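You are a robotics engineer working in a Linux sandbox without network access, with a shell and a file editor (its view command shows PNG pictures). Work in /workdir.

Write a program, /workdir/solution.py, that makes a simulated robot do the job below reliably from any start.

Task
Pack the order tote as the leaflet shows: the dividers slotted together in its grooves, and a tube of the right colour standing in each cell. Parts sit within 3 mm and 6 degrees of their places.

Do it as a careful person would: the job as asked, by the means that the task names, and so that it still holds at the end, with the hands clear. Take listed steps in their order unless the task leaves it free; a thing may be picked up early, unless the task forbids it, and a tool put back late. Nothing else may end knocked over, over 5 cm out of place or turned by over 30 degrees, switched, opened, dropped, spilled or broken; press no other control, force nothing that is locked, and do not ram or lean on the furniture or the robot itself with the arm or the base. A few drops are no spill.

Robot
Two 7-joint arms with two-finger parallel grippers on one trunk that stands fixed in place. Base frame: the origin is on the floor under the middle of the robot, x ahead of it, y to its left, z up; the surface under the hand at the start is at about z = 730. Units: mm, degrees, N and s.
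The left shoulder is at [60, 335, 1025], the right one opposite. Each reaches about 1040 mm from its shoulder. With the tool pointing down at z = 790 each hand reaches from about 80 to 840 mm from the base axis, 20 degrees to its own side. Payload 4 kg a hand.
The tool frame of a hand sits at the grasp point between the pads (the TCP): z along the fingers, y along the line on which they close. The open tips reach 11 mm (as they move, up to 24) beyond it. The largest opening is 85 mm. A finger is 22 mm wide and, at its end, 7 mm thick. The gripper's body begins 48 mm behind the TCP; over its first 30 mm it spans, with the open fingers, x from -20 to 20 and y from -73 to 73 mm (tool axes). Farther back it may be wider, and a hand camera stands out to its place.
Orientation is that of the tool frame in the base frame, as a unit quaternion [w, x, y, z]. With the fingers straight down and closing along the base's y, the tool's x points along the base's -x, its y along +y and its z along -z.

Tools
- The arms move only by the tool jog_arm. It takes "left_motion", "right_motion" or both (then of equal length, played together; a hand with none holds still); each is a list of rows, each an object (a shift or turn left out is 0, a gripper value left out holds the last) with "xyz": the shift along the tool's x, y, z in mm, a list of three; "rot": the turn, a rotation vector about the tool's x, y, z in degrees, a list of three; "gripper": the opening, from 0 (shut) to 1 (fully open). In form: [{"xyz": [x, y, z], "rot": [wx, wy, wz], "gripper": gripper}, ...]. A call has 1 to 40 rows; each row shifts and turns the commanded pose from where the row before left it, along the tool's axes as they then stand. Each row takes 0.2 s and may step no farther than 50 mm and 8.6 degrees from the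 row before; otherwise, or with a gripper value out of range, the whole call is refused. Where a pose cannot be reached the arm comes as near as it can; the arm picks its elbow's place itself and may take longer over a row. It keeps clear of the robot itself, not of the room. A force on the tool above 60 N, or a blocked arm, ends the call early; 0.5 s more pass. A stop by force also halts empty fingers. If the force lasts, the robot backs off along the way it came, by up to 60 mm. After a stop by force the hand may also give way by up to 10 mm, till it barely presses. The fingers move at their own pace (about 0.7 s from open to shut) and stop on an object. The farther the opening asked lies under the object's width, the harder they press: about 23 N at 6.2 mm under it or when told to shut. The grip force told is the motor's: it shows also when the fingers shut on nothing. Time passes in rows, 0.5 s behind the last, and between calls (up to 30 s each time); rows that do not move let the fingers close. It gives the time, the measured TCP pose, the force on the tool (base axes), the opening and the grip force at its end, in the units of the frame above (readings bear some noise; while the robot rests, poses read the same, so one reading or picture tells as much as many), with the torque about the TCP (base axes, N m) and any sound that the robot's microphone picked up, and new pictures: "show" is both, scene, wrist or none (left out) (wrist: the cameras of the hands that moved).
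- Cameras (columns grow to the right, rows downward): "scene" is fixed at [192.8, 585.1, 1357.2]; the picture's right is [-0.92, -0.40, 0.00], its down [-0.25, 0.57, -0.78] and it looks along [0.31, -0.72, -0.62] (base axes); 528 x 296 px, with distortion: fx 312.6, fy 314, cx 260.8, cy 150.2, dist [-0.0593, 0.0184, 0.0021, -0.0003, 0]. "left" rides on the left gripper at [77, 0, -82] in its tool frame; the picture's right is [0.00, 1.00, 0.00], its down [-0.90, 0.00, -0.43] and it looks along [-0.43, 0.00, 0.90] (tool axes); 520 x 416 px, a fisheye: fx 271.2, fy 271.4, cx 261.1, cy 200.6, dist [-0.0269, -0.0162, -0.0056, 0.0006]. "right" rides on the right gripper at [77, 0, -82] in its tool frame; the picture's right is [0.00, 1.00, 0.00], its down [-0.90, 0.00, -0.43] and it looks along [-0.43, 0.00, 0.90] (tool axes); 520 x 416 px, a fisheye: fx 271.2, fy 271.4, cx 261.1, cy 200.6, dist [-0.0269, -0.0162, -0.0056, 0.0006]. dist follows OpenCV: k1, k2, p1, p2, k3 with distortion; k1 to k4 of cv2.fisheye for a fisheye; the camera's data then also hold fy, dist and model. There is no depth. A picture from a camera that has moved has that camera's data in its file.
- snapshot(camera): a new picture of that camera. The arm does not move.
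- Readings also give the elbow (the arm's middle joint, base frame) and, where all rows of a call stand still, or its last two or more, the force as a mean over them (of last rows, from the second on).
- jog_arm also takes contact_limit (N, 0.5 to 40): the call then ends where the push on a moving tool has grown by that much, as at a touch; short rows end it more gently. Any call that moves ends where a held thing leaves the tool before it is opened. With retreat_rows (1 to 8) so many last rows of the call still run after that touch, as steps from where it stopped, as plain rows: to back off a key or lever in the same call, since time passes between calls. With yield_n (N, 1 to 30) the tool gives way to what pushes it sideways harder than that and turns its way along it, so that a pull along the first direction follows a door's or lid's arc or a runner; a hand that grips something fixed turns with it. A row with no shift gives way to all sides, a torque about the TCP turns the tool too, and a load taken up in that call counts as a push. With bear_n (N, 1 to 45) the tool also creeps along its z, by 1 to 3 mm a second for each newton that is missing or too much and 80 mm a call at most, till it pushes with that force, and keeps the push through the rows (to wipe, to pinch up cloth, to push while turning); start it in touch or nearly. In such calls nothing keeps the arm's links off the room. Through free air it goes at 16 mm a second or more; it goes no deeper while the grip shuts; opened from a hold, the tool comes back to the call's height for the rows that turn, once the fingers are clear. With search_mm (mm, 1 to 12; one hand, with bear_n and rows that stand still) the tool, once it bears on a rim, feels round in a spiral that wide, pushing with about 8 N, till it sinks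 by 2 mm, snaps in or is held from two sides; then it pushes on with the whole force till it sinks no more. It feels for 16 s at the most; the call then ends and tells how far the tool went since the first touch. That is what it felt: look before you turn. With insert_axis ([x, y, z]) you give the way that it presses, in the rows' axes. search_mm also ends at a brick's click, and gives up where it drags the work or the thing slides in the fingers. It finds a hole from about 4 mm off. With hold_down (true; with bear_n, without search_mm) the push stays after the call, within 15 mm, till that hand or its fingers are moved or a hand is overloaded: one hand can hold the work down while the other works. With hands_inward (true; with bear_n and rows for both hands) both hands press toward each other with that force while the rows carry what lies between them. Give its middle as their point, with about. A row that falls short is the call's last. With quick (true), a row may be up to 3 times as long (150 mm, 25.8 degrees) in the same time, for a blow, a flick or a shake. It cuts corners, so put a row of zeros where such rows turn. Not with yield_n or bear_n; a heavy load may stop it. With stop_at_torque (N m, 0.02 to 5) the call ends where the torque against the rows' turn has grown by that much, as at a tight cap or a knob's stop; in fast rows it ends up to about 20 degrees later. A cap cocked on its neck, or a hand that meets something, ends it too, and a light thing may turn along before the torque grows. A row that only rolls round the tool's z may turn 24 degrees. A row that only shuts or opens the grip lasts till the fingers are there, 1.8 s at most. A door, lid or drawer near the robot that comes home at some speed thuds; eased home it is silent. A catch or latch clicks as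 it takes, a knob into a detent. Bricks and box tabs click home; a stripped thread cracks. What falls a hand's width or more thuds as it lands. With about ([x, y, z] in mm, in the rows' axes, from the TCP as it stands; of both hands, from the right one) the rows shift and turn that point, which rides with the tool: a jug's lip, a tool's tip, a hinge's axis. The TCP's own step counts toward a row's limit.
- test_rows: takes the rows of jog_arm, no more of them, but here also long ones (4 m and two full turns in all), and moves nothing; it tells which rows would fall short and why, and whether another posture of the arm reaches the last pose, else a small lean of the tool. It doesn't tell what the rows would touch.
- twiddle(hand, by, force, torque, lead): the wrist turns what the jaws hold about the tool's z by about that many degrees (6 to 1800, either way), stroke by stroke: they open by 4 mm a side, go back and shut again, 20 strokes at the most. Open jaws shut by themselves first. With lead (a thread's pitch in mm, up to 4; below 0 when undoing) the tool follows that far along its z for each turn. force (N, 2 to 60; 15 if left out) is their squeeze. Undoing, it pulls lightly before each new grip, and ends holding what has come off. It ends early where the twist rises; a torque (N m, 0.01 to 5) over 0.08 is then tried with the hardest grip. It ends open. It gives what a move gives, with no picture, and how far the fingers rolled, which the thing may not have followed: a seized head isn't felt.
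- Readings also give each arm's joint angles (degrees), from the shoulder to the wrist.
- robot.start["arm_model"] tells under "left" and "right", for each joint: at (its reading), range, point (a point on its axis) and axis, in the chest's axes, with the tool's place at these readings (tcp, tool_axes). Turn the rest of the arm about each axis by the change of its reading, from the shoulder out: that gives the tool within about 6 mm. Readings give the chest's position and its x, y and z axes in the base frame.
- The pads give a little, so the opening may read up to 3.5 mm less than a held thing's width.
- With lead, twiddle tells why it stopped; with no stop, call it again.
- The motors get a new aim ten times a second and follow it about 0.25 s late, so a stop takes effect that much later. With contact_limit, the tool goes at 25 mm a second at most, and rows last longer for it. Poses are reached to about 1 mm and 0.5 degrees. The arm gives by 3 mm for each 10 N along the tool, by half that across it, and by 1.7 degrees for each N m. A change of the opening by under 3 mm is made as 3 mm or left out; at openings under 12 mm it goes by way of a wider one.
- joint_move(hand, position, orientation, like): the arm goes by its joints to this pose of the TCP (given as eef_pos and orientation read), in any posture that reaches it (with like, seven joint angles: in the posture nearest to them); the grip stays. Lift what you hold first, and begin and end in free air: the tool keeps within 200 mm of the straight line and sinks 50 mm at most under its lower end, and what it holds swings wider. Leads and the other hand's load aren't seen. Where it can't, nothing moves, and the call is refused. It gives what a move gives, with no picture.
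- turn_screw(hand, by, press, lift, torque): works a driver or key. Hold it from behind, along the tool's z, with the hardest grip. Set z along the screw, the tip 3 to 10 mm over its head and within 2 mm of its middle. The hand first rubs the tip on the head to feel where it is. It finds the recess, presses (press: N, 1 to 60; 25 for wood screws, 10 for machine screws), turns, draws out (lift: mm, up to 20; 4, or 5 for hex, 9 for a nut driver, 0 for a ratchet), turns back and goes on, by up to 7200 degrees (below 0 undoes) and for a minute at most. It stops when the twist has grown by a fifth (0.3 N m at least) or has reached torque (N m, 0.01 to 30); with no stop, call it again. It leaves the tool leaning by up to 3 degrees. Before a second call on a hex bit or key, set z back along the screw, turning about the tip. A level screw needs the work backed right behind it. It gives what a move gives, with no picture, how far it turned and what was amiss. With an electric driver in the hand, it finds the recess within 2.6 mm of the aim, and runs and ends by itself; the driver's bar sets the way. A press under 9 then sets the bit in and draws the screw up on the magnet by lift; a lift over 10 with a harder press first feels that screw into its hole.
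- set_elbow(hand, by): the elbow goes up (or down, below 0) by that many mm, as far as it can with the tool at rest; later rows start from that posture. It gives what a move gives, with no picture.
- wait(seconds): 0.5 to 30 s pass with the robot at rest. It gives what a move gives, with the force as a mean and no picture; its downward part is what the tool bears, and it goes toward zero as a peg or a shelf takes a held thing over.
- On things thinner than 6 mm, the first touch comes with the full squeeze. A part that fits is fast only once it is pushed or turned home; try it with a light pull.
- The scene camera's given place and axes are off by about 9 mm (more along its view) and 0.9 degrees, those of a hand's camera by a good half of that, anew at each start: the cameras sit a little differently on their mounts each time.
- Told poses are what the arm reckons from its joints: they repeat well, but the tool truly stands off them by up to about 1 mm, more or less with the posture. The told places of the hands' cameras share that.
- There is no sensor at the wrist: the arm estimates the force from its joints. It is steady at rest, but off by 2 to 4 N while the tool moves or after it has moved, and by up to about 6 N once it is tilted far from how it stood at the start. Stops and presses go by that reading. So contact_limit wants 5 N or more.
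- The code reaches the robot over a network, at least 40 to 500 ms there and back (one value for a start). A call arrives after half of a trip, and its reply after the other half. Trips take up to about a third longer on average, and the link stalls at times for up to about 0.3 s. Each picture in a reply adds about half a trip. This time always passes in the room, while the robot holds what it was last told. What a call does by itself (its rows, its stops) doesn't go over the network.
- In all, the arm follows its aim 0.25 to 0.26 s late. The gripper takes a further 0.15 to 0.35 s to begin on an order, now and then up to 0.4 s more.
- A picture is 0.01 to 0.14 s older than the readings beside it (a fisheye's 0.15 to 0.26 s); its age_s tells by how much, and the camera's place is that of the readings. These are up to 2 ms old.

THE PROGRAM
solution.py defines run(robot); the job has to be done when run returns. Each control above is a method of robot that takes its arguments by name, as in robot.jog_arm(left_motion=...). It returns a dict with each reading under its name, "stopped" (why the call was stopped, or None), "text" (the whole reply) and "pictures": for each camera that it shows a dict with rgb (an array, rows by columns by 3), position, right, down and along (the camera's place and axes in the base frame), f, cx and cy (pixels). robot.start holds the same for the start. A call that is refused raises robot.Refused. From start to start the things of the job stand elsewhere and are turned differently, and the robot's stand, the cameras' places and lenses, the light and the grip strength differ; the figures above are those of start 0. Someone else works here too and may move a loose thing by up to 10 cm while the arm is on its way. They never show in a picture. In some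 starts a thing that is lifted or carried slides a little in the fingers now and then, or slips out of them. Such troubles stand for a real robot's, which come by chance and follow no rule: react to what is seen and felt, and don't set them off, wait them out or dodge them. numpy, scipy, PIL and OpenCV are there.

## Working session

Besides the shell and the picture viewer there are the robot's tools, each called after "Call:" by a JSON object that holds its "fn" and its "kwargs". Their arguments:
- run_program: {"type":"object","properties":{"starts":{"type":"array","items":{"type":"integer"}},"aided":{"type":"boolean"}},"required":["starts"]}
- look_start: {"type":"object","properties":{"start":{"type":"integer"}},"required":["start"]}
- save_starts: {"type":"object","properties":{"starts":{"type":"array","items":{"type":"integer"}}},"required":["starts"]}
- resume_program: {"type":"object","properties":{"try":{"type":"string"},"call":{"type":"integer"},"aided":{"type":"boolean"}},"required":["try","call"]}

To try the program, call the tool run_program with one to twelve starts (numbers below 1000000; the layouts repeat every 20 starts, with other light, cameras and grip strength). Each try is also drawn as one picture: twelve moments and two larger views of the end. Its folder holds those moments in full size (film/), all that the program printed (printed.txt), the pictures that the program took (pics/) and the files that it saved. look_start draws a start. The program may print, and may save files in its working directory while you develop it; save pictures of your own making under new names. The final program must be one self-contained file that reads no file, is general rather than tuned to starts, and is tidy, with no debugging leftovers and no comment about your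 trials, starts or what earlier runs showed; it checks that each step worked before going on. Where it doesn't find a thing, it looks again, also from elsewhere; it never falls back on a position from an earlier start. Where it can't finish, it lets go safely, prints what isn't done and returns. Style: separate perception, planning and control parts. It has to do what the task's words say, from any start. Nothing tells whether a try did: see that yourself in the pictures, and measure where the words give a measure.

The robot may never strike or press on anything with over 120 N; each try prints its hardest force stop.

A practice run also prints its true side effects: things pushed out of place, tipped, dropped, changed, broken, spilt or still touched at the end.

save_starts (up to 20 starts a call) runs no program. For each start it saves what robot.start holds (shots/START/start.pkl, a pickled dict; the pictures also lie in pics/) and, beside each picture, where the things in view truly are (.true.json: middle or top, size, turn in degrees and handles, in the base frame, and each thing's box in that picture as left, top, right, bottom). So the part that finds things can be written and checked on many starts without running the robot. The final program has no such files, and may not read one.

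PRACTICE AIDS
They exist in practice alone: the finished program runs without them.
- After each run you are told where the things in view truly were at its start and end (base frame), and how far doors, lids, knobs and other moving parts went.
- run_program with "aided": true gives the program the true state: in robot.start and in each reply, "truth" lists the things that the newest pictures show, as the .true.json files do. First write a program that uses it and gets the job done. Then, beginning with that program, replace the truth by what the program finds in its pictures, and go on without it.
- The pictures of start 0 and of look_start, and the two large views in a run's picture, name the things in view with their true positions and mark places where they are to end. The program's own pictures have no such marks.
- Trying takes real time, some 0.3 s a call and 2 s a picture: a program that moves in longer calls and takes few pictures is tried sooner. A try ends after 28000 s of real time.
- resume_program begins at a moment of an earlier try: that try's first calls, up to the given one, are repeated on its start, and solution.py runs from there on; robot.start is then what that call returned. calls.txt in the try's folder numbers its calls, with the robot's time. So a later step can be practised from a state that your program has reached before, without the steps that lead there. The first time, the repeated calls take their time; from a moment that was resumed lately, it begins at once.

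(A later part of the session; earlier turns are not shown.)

Call:
{"fn": "run_program", "kwargs": {"starts": [600,601,602,603,604,605,606,607,608,609]}}

```text
start 600: the program ran to its end; ended at 922 s after 394 calls; force stops 0; side effects: none; picture: runs/029_start600/film.png
truly, at the start (base frame, mm): long divider middle [360.0, -325.0, 763.0], turned -90.0 degrees; long divider middle [495.0, -325.0, 763.0], turned -90.0 degrees; short divider middle [315.0, -325.0, 763.0], turned -90.0 degrees; short divider middle [405.0, -325.0, 763.0], turned -90.0 degrees; short divider middle [450.0, -325.0, 763.0], turned -90.0 degrees; red capped tube middle [510.0, 225.0, 777.0], turned -42.0 degrees; red capped tube middle [370.0, 226.0, 777.0], turned -55.0 degrees; blue capped tube middle [369.0, 88.0, 777.0], turned -34.0 degrees; green capped tube middle [369.0, 156.0, 777.0], turned -77.0 degrees; yellow capped tube middle [442.0, 89.0, 777.0], turned -70.0 degrees; red capped tube middle [440.0, 160.0, 777.0], turned -91.0 degrees; blue capped tube middle [512.0, 90.0, 777.0], turned -108.0 degrees; blue capped tube middle [510.0, 159.0, 777.0], turned -73.0 degrees; yellow capped tube middle [300.0, 224.0, 777.0], turned -118.0 degrees; yellow capped tube middle [440.0, 224.0, 777.0], turned -69.0 degrees; red capped tube middle [299.0, 90.0, 777.0], turned -67.0 degrees
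truly, at the end (base frame, mm): long divider middle [419.0, -74.0, 767.0], turned -90.0 degrees; long divider middle [461.0, -74.0, 767.0], turned -90.0 degrees; short divider middle [441.0, -117.0, 767.0], turned 0.0 degrees; short divider middle [440.0, -74.0, 767.0], turned 0.0 degrees; short divider middle [440.0, -32.0, 767.0], turned 0.0 degrees; red capped tube middle [441.0, -54.0, 781.0], turned -71.0 degrees; red capped tube middle [399.0, -96.0, 781.0], turned -85.0 degrees; blue capped tube middle [441.0, -138.0, 781.0], turned -49.0 degrees; green capped tube middle [483.0, -137.0, 781.0], turned -92.0 degrees; yellow capped tube middle [441.0, -11.0, 781.0], turned -85.0 degrees; red capped tube middle [482.0, -54.0, 781.0], turned -106.0 degrees; blue capped tube middle [483.0, -95.0, 781.0], turned -123.0 degrees; blue capped tube middle [441.0, -96.0, 781.0], turned -103.0 degrees; yellow capped tube middle [399.0, -11.0, 781.0], turned -133.0 degrees; yellow capped tube middle [399.0, -54.0, 781.0], turned -99.0 degrees; red capped tube middle [482.0, -11.0, 781.0], turned -67.0 degrees
Setback: a long divider slipped out of the right hand.
Setback: a short divider slipped out of the right hand.
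Setback: a short divider slipped out of the right hand.
The tote is packed.

start 601: the program ran to its end; ended at 638 s after 305 calls; force stops 0; side effects: none; picture: runs/029_start601/film.png
truly, at the start (base frame, mm): long divider middle [360.0, -275.0, 763.0], turned -90.0 degrees; long divider middle [495.0, -275.0, 763.0], turned -90.0 degrees; short divider middle [315.0, -275.0, 763.0], turned -90.0 degrees; short divider middle [405.0, -275.0, 763.0], turned -90.0 degrees; short divider middle [450.0, -275.0, 763.0], turned -90.0 degrees; red capped tube middle [648.0, 237.0, 768.0], turned -36.0 degrees; red capped tube middle [370.0, 276.0, 777.0], turned -55.0 degrees; blue capped tube middle [369.0, 138.0, 777.0], turned -34.0 degrees; green capped tube middle [369.0, 206.0, 777.0], turned -77.0 degrees; yellow capped tube middle [442.0, 139.0, 777.0], turned -70.0 degrees; red capped tube middle [440.0, 210.0, 777.0], turned -91.0 degrees; blue capped tube middle [512.0, 140.0, 777.0], turned -108.0 degrees; blue capped tube middle [510.0, 209.0, 777.0], turned -73.0 degrees; yellow capped tube middle [300.0, 274.0, 777.0], turned -118.0 degrees; yellow capped tube middle [440.0, 274.0, 777.0], turned -69.0 degrees; red capped tube middle [299.0, 140.0, 777.0], turned -67.0 degrees
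truly, at the end (base frame, mm): long divider middle [419.0, -25.0, 767.0], turned -90.0 degrees; long divider middle [461.0, -25.0, 767.0], turned -90.0 degrees; short divider middle [440.0, -67.0, 767.0], turned 0.0 degrees; short divider middle [440.0, -25.0, 767.0], turned 0.0 degrees; short divider middle [439.0, 17.0, 767.0], turned 0.0 degrees; red capped tube middle [482.0, 38.0, 781.0], turned -50.0 degrees; red capped tube middle [399.0, -46.0, 781.0], turned -101.0 degrees; blue capped tube middle [441.0, -87.0, 781.0], turned -49.0 degrees; green capped tube middle [482.0, -88.0, 781.0], turned -92.0 degrees; yellow capped tube middle [440.0, 37.0, 781.0], turned -85.0 degrees; red capped tube middle [483.0, -5.0, 781.0], turned -106.0 degrees; blue capped tube middle [482.0, -46.0, 781.0], turned -123.0 degrees; blue capped tube middle [440.0, -47.0, 781.0], turned -103.0 degrees; yellow capped tube middle [397.0, 38.0, 781.0], turned -148.0 degrees; yellow capped tube middle [398.0, -4.0, 781.0], turned -99.0 degrees; red capped tube middle [440.0, -4.0, 781.0], turned -67.0 degrees
The tote is packed.

start 602: the program ran to its end; ended at 593 s after 292 calls; force stops 0; side effects: none; picture: runs/029_start602/film.png
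truly, at the start (base frame, mm): long divider middle [410.0, -225.0, 763.0], turned -90.0 degrees; long divider middle [545.0, -225.0, 763.0], turned -90.0 degrees; short divider middle [365.0, -225.0, 763.0], turned -90.0 degrees; short divider middle [455.0, -225.0, 763.0], turned -90.0 degrees; short divider middle [500.0, -225.0, 763.0], turned -90.0 degrees; red capped tube middle [646.0, 288.0, 768.0], turned 111.0 degrees; red capped tube middle [420.0, 326.0, 777.0], turned -55.0 degrees; blue capped tube middle [419.0, 188.0, 777.0], turned -34.0 degrees; green capped tube middle [419.0, 256.0, 777.0], turned -77.0 degrees; yellow capped tube middle [492.0, 189.0, 777.0], turned -70.0 degrees; red capped tube middle [490.0, 259.0, 777.0], turned -91.0 degrees; blue capped tube middle [562.0, 190.0, 777.0], turned -108.0 degrees; blue capped tube middle [560.0, 259.0, 777.0], turned -73.0 degrees; yellow capped tube middle [350.0, 324.0, 777.0], turned -118.0 degrees; yellow capped tube middle [490.0, 324.0, 777.0], turned -69.0 degrees; red capped tube middle [349.0, 190.0, 777.0], turned -67.0 degrees
truly, at the end (base frame, mm): long divider middle [469.0, 26.0, 767.0], turned -91.0 degrees; long divider middle [511.0, 25.0, 767.0], turned -91.0 degrees; short divider middle [490.0, -16.0, 767.0], turned -1.0 degrees; short divider middle [490.0, 26.0, 767.0], turned -1.0 degrees; short divider middle [490.0, 68.0, 767.0], turned -1.0 degrees; red capped tube middle [491.0, 46.0, 781.0], turned 80.0 degrees; red capped tube middle [448.0, 5.0, 781.0], turned -101.0 degrees; blue capped tube middle [489.0, -38.0, 781.0], turned -50.0 degrees; green capped tube middle [530.0, -37.0, 781.0], turned -108.0 degrees; yellow capped tube middle [491.0, 89.0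, 781.0], turned -85.0 degrees; red capped tube middle [532.0, 47.0, 781.0], turned -107.0 degrees; blue capped tube middle [532.0, 5.0, 781.0], turned -124.0 degrees; blue capped tube middle [490.0, 5.0, 781.0], turned -104.0 degrees; yellow capped tube middle [448.0, 89.0, 781.0], turned -148.0 degrees; yellow capped tube middle [448.0, 47.0, 781.0], turned -100.0 degrees; red capped tube middle [533.0, 89.0, 781.0], turned -67.0 degrees
The tote is packed.

start 603: the program ran to its end; ended at 654 s after 315 calls; force stops 0; side effects: none; picture: runs/029_start603/film.png
truly, at the start (base frame, mm): long divider middle [360.0, -275.0, 763.0], turned -90.0 degrees; long divider middle [495.0, -275.0, 763.0], turned -90.0 degrees; short divider middle [315.0, -275.0, 763.0], turned -90.0 degrees; short divider middle [405.0, -275.0, 763.0], turned -90.0 degrees; short divider middle [450.0, -275.0, 763.0], turned -90.0 degrees; red capped tube middle [612.0, 264.0, 768.0], turned 18.0 degrees; red capped tube middle [370.0, 276.0, 777.0], turned -55.0 degrees; blue capped tube middle [369.0, 138.0, 777.0], turned -34.0 degrees; green capped tube middle [369.0, 206.0, 777.0], turned -77.0 degrees; yellow capped tube middle [442.0, 139.0, 777.0], turned -70.0 degrees; red capped tube middle [440.0, 210.0, 777.0], turned -91.0 degrees; blue capped tube middle [512.0, 140.0, 777.0], turned -108.0 degrees; blue capped tube middle [510.0, 209.0, 777.0], turned -73.0 degrees; yellow capped tube middle [300.0, 274.0, 777.0], turned -118.0 degrees; yellow capped tube middle [440.0, 274.0, 777.0], turned -69.0 degrees; red capped tube middle [299.0, 140.0, 777.0], turned -67.0 degrees
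truly, at the end (base frame, mm): long divider middle [419.0, -25.0, 767.0], turned -89.0 degrees; long divider middle [461.0, -24.0, 767.0], turned -89.0 degrees; short divider middle [441.0, -67.0, 767.0], turned 1.0 degrees; short divider middle [440.0, -25.0, 767.0], turned 1.0 degrees; short divider middle [439.0, 18.0, 767.0], turned 1.0 degrees; red capped tube middle [481.0, 40.0, 781.0], turned -12.0 degrees; red capped tube middle [399.0, -46.0, 781.0], turned -99.0 degrees; blue capped tube middle [442.0, -88.0, 781.0], turned -47.0 degrees; green capped tube middle [483.0, -87.0, 781.0], turned -106.0 degrees; yellow capped tube middle [439.0, 38.0, 781.0], turned -84.0 degrees; red capped tube middle [482.0, -4.0, 781.0], turned -105.0 degrees; blue capped tube middle [483.0, -44.0, 781.0], turned -122.0 degrees; blue capped tube middle [441.0, -44.0, 781.0], turned -100.0 degrees; yellow capped tube middle [397.0, 37.0, 781.0], turned -147.0 degrees; yellow capped tube middle [397.0, -4.0, 781.0], turned -98.0 degrees; red capped tube middle [440.0, -4.0, 781.0], turned -66.0 degrees
The tote is packed.

start 604: the program ran to its end; ended at 695 s after 326 calls; force stops 0; side effects: none; picture: runs/029_start604/film.png
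truly, at the start (base frame, mm): long divider middle [360.0, -275.0, 763.0], turned -90.0 degrees; long divider middle [495.0, -275.0, 763.0], turned -90.0 degrees; short divider middle [315.0, -275.0, 763.0], turned -90.0 degrees; short divider middle [405.0, -275.0, 763.0], turned -90.0 degrees; short divider middle [450.0, -275.0, 763.0], turned -90.0 degrees; red capped tube middle [510.0, 275.0, 777.0], turned -42.0 degrees; red capped tube middle [370.0, 276.0, 777.0], turned -55.0 degrees; blue capped tube middle [369.0, 138.0, 777.0], turned -34.0 degrees; green capped tube middle [369.0, 206.0, 777.0], turned -77.0 degrees; yellow capped tube middle [436.0, 120.0, 777.0], turned 116.0 degrees; red capped tube middle [440.0, 209.0, 777.0], turned -91.0 degrees; blue capped tube middle [512.0, 140.0, 777.0], turned -108.0 degrees; blue capped tube middle [510.0, 209.0, 777.0], turned -73.0 degrees; yellow capped tube middle [300.0, 274.0, 777.0], turned -118.0 degrees; yellow capped tube middle [440.0, 274.0, 777.0], turned -69.0 degrees; red capped tube middle [299.0, 140.0, 777.0], turned -67.0 degrees
truly, at the end (base frame, mm): long divider middle [418.0, -26.0, 767.0], turned -90.0 degrees; long divider middle [460.0, -26.0, 767.0], turned -90.0 degrees; short divider middle [439.0, -68.0, 767.0], turned 0.0 degrees; short divider middle [439.0, -26.0, 767.0], turned 0.0 degrees; short divider middle [439.0, 16.0, 767.0], turned 0.0 degrees; red capped tube middle [482.0, 37.0, 781.0], turned -72.0 degrees; red capped tube middle [440.0, -5.0, 781.0], turned -85.0 degrees; blue capped tube middle [439.0, -89.0, 781.0], turned -49.0 degrees; green capped tube middle [481.0, -90.0, 781.0], turned -93.0 degrees; yellow capped tube middle [440.0, 37.0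, 781.0], turned 101.0 degrees; red capped tube middle [480.0, -6.0, 781.0], turned -107.0 degrees; blue capped tube middle [482.0, -47.0, 781.0], turned -123.0 degrees; blue capped tube middle [439.0, -48.0, 781.0], turned -102.0 degrees; yellow capped tube middle [397.0, 37.0, 781.0], turned -148.0 degrees; yellow capped tube middle [397.0, -4.0, 781.0], turned -100.0 degrees; red capped tube middle [398.0, -47.0, 781.0], turned -79.0 degrees
Setback: a red tube slipped out of the left hand.
The tote is packed.

start 605: the program ran to its end; ended at 657 s after 308 calls; force stops 0; side effects: none; picture: runs/029_start605/film.png
truly, at the start (base frame, mm): long divider middle [360.0, -275.0, 763.0], turned -90.0 degrees; long divider middle [495.0, -275.0, 763.0], turned -90.0 degrees; short divider middle [315.0, -275.0, 763.0], turned -90.0 degrees; short divider middle [405.0, -275.0, 763.0], turned -90.0 degrees; short divider middle [450.0, -275.0, 763.0], turned -90.0 degrees; red capped tube middle [537.0, 272.0, 777.0], turned 164.0 degrees; red capped tube middle [370.0, 276.0, 777.0], turned -55.0 degrees; blue capped tube middle [369.0, 138.0, 777.0], turned -34.0 degrees; green capped tube middle [369.0, 206.0, 777.0], turned -77.0 degrees; yellow capped tube middle [442.0, 139.0, 777.0], turned -70.0 degrees; red capped tube middle [440.0, 210.0, 777.0], turned -91.0 degrees; blue capped tube middle [512.0, 140.0, 777.0], turned -108.0 degrees; blue capped tube middle [510.0, 209.0, 777.0], turned -73.0 degrees; yellow capped tube middle [300.0, 274.0, 777.0], turned -118.0 degrees; yellow capped tube middle [451.0, 278.0, 777.0], turned -73.0 degrees; red capped tube middle [299.0, 140.0, 777.0], turned -67.0 degrees
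truly, at the end (base frame, mm): long divider middle [418.0, -25.0, 767.0], turned -89.0 degrees; long divider middle [460.0, -24.0, 767.0], turned -89.0 degrees; short divider middle [440.0, -66.0, 767.0], turned 0.0 degrees; short divider middle [439.0, -25.0, 767.0], turned 0.0 degrees; short divider middle [438.0, 18.0, 767.0], turned 0.0 degrees; red capped tube middle [482.0, 39.0, 781.0], turned 135.0 degrees; red capped tube middle [397.0, -47.0, 781.0], turned -101.0 degrees; blue capped tube middle [440.0, -87.0, 781.0], turned -49.0 degrees; green capped tube middle [482.0, -87.0, 781.0], turned -107.0 degrees; yellow capped tube middle [440.0, 38.0, 781.0], turned -85.0 degrees; red capped tube middle [481.0, -4.0, 781.0], turned -106.0 degrees; blue capped tube middle [480.0, -46.0, 781.0], turned -123.0 degrees; blue capped tube middle [439.0, -46.0, 781.0], turned -103.0 degrees; yellow capped tube middle [397.0, 38.0, 781.0], turned -148.0 degrees; yellow capped tube middle [397.0, -4.0, 781.0], turned -103.0 degrees; red capped tube middle [439.0, -4.0, 781.0], turned -67.0 degrees
The tote is packed.

start 606: the program ran to its end; ended at 588 s after 303 calls; force stops 0; side effects: none; picture: runs/029_start606/film.png
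truly, at the start (base frame, mm): long divider middle [360.0, -275.0, 763.0], turned -90.0 degrees; long divider middle [495.0, -275.0, 763.0], turned -90.0 degrees; short divider middle [315.0, -275.0, 763.0], turned -90.0 degrees; short divider middle [405.0, -275.0, 763.0], turned -90.0 degrees; short divider middle [450.0, -275.0, 763.0], turned -90.0 degrees; red capped tube middle [534.0, 266.0, 777.0], turned -57.0 degrees; red capped tube middle [370.0, 276.0, 777.0], turned -55.0 degrees; blue capped tube middle [369.0, 138.0, 777.0], turned -34.0 degrees; green capped tube middle [369.0, 206.0, 777.0], turned -77.0 degrees; yellow capped tube middle [432.0, 111.0, 777.0], turned -67.0 degrees; red capped tube middle [440.0, 210.0, 777.0], turned -91.0 degrees; blue capped tube middle [525.0, 136.0, 777.0], turned -92.0 degrees; blue capped tube middle [510.0, 209.0, 777.0], turned -73.0 degrees; yellow capped tube middle [300.0, 274.0, 777.0], turned -118.0 degrees; yellow capped tube middle [440.0, 274.0, 777.0], turned -69.0 degrees; red capped tube middle [299.0, 140.0, 777.0], turned -67.0 degrees
truly, at the end (base frame, mm): long divider middle [419.0, -24.0, 767.0], turned -91.0 degrees; long divider middle [461.0, -25.0, 767.0], turned -91.0 degrees; short divider middle [440.0, -67.0, 767.0], turned -1.0 degrees; short divider middle [440.0, -25.0, 767.0], turned -1.0 degrees; short divider middle [440.0, 17.0, 767.0], turned -1.0 degrees; red capped tube middle [483.0, 37.0, 781.0], turned -89.0 degrees; red capped tube middle [397.0, -45.0, 781.0], turned -86.0 degrees; blue capped tube middle [439.0, -88.0, 781.0], turned -50.0 degrees; green capped tube middle [480.0, -89.0, 781.0], turned -93.0 degrees; yellow capped tube middle [441.0,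 37.0, 781.0], turned -68.0 degrees; red capped tube middle [482.0, -5.0, 781.0], turned -107.0 degrees; blue capped tube middle [481.0, -47.0, 781.0], turned -108.0 degrees; blue capped tube middle [440.0, -46.0, 781.0], turned -104.0 degrees; yellow capped tube middle [399.0, 39.0, 781.0], turned -149.0 degrees; yellow capped tube middle [399.0, -4.0, 781.0], turned -102.0 degrees; red capped tube middle [440.0, -4.0, 781.0], turned -68.0 degrees
The tote is packed.

start 607: the program ran to its end; ended at 697 s after 307 calls; force stops 0; side effects: none; picture: runs/029_start607/film.png
truly, at the start (base frame, mm): long divider middle [360.0, -325.0, 763.0], turned -90.0 degrees; long divider middle [495.0, -325.0, 763.0], turned -90.0 degrees; short divider middle [315.0, -325.0, 763.0], turned -90.0 degrees; short divider middle [405.0, -325.0, 763.0], turned -90.0 degrees; short divider middle [450.0, -325.0, 763.0], turned -90.0 degrees; red capped tube middle [510.0, 225.0, 777.0], turned -42.0 degrees; red capped tube middle [370.0, 226.0, 777.0], turned -55.0 degrees; blue capped tube middle [369.0, 88.0, 777.0], turned -34.0 degrees; green capped tube middle [369.0, 156.0, 777.0], turned -77.0 degrees; yellow capped tube middle [442.0, 89.0, 777.0], turned -70.0 degrees; red capped tube middle [440.0, 159.0, 777.0], turned -91.0 degrees; blue capped tube middle [512.0, 90.0, 777.0], turned -108.0 degrees; blue capped tube middle [510.0, 159.0, 777.0], turned -73.0 degrees; yellow capped tube middle [300.0, 224.0, 777.0], turned -118.0 degrees; yellow capped tube middle [440.0, 224.0, 777.0], turned -69.0 degrees; red capped tube middle [299.0, 90.0, 777.0], turned -67.0 degrees
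truly, at the end (base frame, mm): long divider middle [419.0, -74.0, 767.0], turned -90.0 degrees; long divider middle [461.0, -74.0, 767.0], turned -90.0 degrees; short divider middle [440.0, -116.0, 767.0], turned 0.0 degrees; short divider middle [440.0, -74.0, 767.0], turned 0.0 degrees; short divider middle [440.0, -32.0, 767.0], turned 0.0 degrees; red capped tube middle [440.0, -53.0, 781.0], turned -72.0 degrees; red capped tube middle [398.0, -96.0, 781.0], turned -85.0 degrees; blue capped tube middle [440.0, -137.0, 781.0], turned -49.0 degrees; green capped tube middle [481.0, -138.0, 781.0], turned -92.0 degrees; yellow capped tube middle [441.0, -11.0, 781.0], turned -85.0 degrees; red capped tube middle [482.0, -54.0, 781.0], turned -106.0 degrees; blue capped tube middle [483.0, -94.0, 781.0], turned -123.0 degrees; blue capped tube middle [441.0, -96.0, 781.0], turned -103.0 degrees; yellow capped tube middle [399.0, -11.0, 781.0], turned -133.0 degrees; yellow capped tube middle [399.0, -53.0, 781.0], turned -99.0 degrees; red capped tube middle [482.0, -10.0, 781.0], turned -67.0 degrees
The tote is packed.

start 608: the program ran to its end; ended at 637 s after 290 calls; force stops 0; side effects: none; picture: runs/029_start608/film.png
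truly, at the start (base frame, mm): long divider middle [460.0, -275.0, 763.0], turned -90.0 degrees; long divider middle [595.0, -275.0, 763.0], turned -90.0 degrees; short divider middle [415.0, -275.0, 763.0], turned -90.0 degrees; short divider middle [505.0, -275.0, 763.0], turned -90.0 degrees; short divider middle [550.0, -275.0, 763.0], turned -90.0 degrees; red capped tube middle [610.0, 275.0, 777.0], turned -42.0 degrees; red capped tube middle [470.0, 276.0, 777.0], turned -55.0 degrees; blue capped tube middle [469.0, 138.0, 777.0], turned -34.0 degrees; green capped tube middle [469.0, 206.0, 777.0], turned -77.0 degrees; yellow capped tube middle [542.0, 139.0, 777.0], turned -70.0 degrees; red capped tube middle [540.0, 210.0, 777.0], turned -91.0 degrees; blue capped tube middle [612.0, 140.0, 777.0], turned -108.0 degrees; blue capped tube middle [610.0, 209.0, 777.0], turned -73.0 degrees; yellow capped tube middle [400.0, 274.0, 777.0], turned -118.0 degrees; yellow capped tube middle [540.0, 274.0, 777.0], turned -69.0 degrees; red capped tube middle [399.0, 140.0, 777.0], turned -67.0 degrees
truly, at the end (base frame, mm): long divider middle [519.0, -25.0, 767.0], turned -89.0 degrees; long divider middle [561.0, -25.0, 767.0], turned -89.0 degrees; short divider middle [541.0, -67.0, 767.0], turned 0.0 degrees; short divider middle [540.0, -25.0, 767.0], turned 1.0 degrees; short divider middle [540.0, 17.0, 767.0], turned 1.0 degrees; red capped tube middle [542.0, -3.0, 781.0], turned -72.0 degrees; red capped tube middle [500.0, -47.0, 781.0], turned -85.0 degrees; blue capped tube middle [542.0, -88.0, 781.0], turned -48.0 degrees; green capped tube middle [584.0, -88.0, 781.0], turned -92.0 degrees; yellow capped tube middle [541.0, 38.0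, 781.0], turned -85.0 degrees; red capped tube middle [583.0, -3.0, 781.0], turned -106.0 degrees; blue capped tube middle [583.0, -46.0, 781.0], turned -123.0 degrees; blue capped tube middle [541.0, -47.0, 781.0], turned -103.0 degrees; yellow capped tube middle [499.0, 38.0, 781.0], turned -148.0 degrees; yellow capped tube middle [499.0, -5.0, 781.0], turned -99.0 degrees; red capped tube middle [583.0, 38.0, 781.0], turned -66.0 degrees
The tote is packed.

start 609: the program ran to its end; ended at 885 s after 370 calls; force stops 0; side effects: none; picture: runs/029_start609/film.png
truly, at the start (base frame, mm): long divider middle [360.0, -275.0, 763.0], turned -90.0 degrees; long divider middle [495.0, -275.0, 763.0], turned -90.0 degrees; short divider middle [315.0, -275.0, 763.0], turned -90.0 degrees; short divider middle [405.0, -275.0, 763.0], turned -90.0 degrees; short divider middle [450.0, -275.0, 763.0], turned -90.0 degrees; red capped tube middle [595.0, 267.0, 747.0], turned -91.0 degrees; red capped tube middle [370.0, 276.0, 777.0], turned -55.0 degrees; blue capped tube middle [369.0, 138.0, 777.0], turned -34.0 degrees; green capped tube middle [369.0, 206.0, 777.0], turned -77.0 degrees; yellow capped tube middle [442.0, 139.0, 777.0], turned -70.0 degrees; red capped tube middle [440.0, 210.0, 777.0], turned -91.0 degrees; blue capped tube middle [512.0, 140.0, 777.0], turned -108.0 degrees; blue capped tube middle [510.0, 209.0, 777.0], turned -73.0 degrees; yellow capped tube middle [300.0, 274.0, 777.0], turned -118.0 degrees; yellow capped tube middle [440.0, 274.0, 777.0], turned -69.0 degrees; red capped tube middle [299.0, 140.0, 777.0], turned -67.0 degrees
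truly, at the end (base frame, mm): long divider middle [419.0, -25.0, 767.0], turned -90.0 degrees; long divider middle [461.0, -26.0, 767.0], turned -90.0 degrees; short divider middle [440.0, -67.0, 767.0], turned -1.0 degrees; short divider middle [440.0, -25.0, 767.0], turned -1.0 degrees; short divider middle [441.0, 17.0, 767.0], turned -1.0 degrees; red capped tube middle [399.0, -47.0, 781.0], turned 36.0 degrees; red capped tube middle [441.0, -4.0, 781.0], turned -86.0 degrees; blue capped tube middle [440.0, -89.0, 781.0], turned -49.0 degrees; green capped tube middle [482.0, -90.0, 781.0], turned -93.0 degrees; yellow capped tube middle [442.0, 38.0, 781.0], turned -86.0 degrees; red capped tube middle [483.0, -5.0, 781.0], turned -107.0 degrees; blue capped tube middle [483.0, -47.0, 781.0], turned -123.0 degrees; blue capped tube middle [441.0, -48.0, 781.0], turned -103.0 degrees; yellow capped tube middle [399.0, 38.0, 781.0], turned -148.0 degrees; yellow capped tube middle [399.0, -4.0, 781.0], turned -99.0 degrees; red capped tube middle [483.0, 36.0, 781.0], turned -68.0 degrees
Setback: a red tube is not where it was.
The tote is packed.
```

```bash
cd /workdir && cp solution.py dev/final_029.py; ls runs/029_start600/pics | tail -4; ls runs/029_start600/film; cat > dev/ends.py <<'E'
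import sys,glob,cv2,json,numpy as np
ims=[]
for d in sorted(glob.glob('/workdir/runs/'+sys.argv[1])):
    f=sorted(f for f in glob.glob(d+'/pics/*.png') if 'scene' not in f)[-int(sys.argv[2]) if len(sys.argv)>2 else -1]
    im=cv2.imread(f)[0:260,110:410].copy(); cv2.putText(im,d[-3:],(4,20),0,.7,(0,255,255),2); ims.append(im)
while len(ims)%5: ims.append(ims[0]*0)
cv2.imwrite('/workdir/viz/a.png',np.vstack([np.hstack(ims[i:i+5]) for i in range(0,len(ims),5)]))
E
rm -f viz/a.png; python3 dev/ends.py '029_*'
```

```text
445_left.json
445_left.png
446_left.json
446_left.png
00_0s.png
01_41s.png
02_75s.png
03_102s.png
04_153s.png
05_213s.png
06_299s.png
07_418s.png
08_579s.png
09_680s.png
10_796s.png
11_922s.png
```

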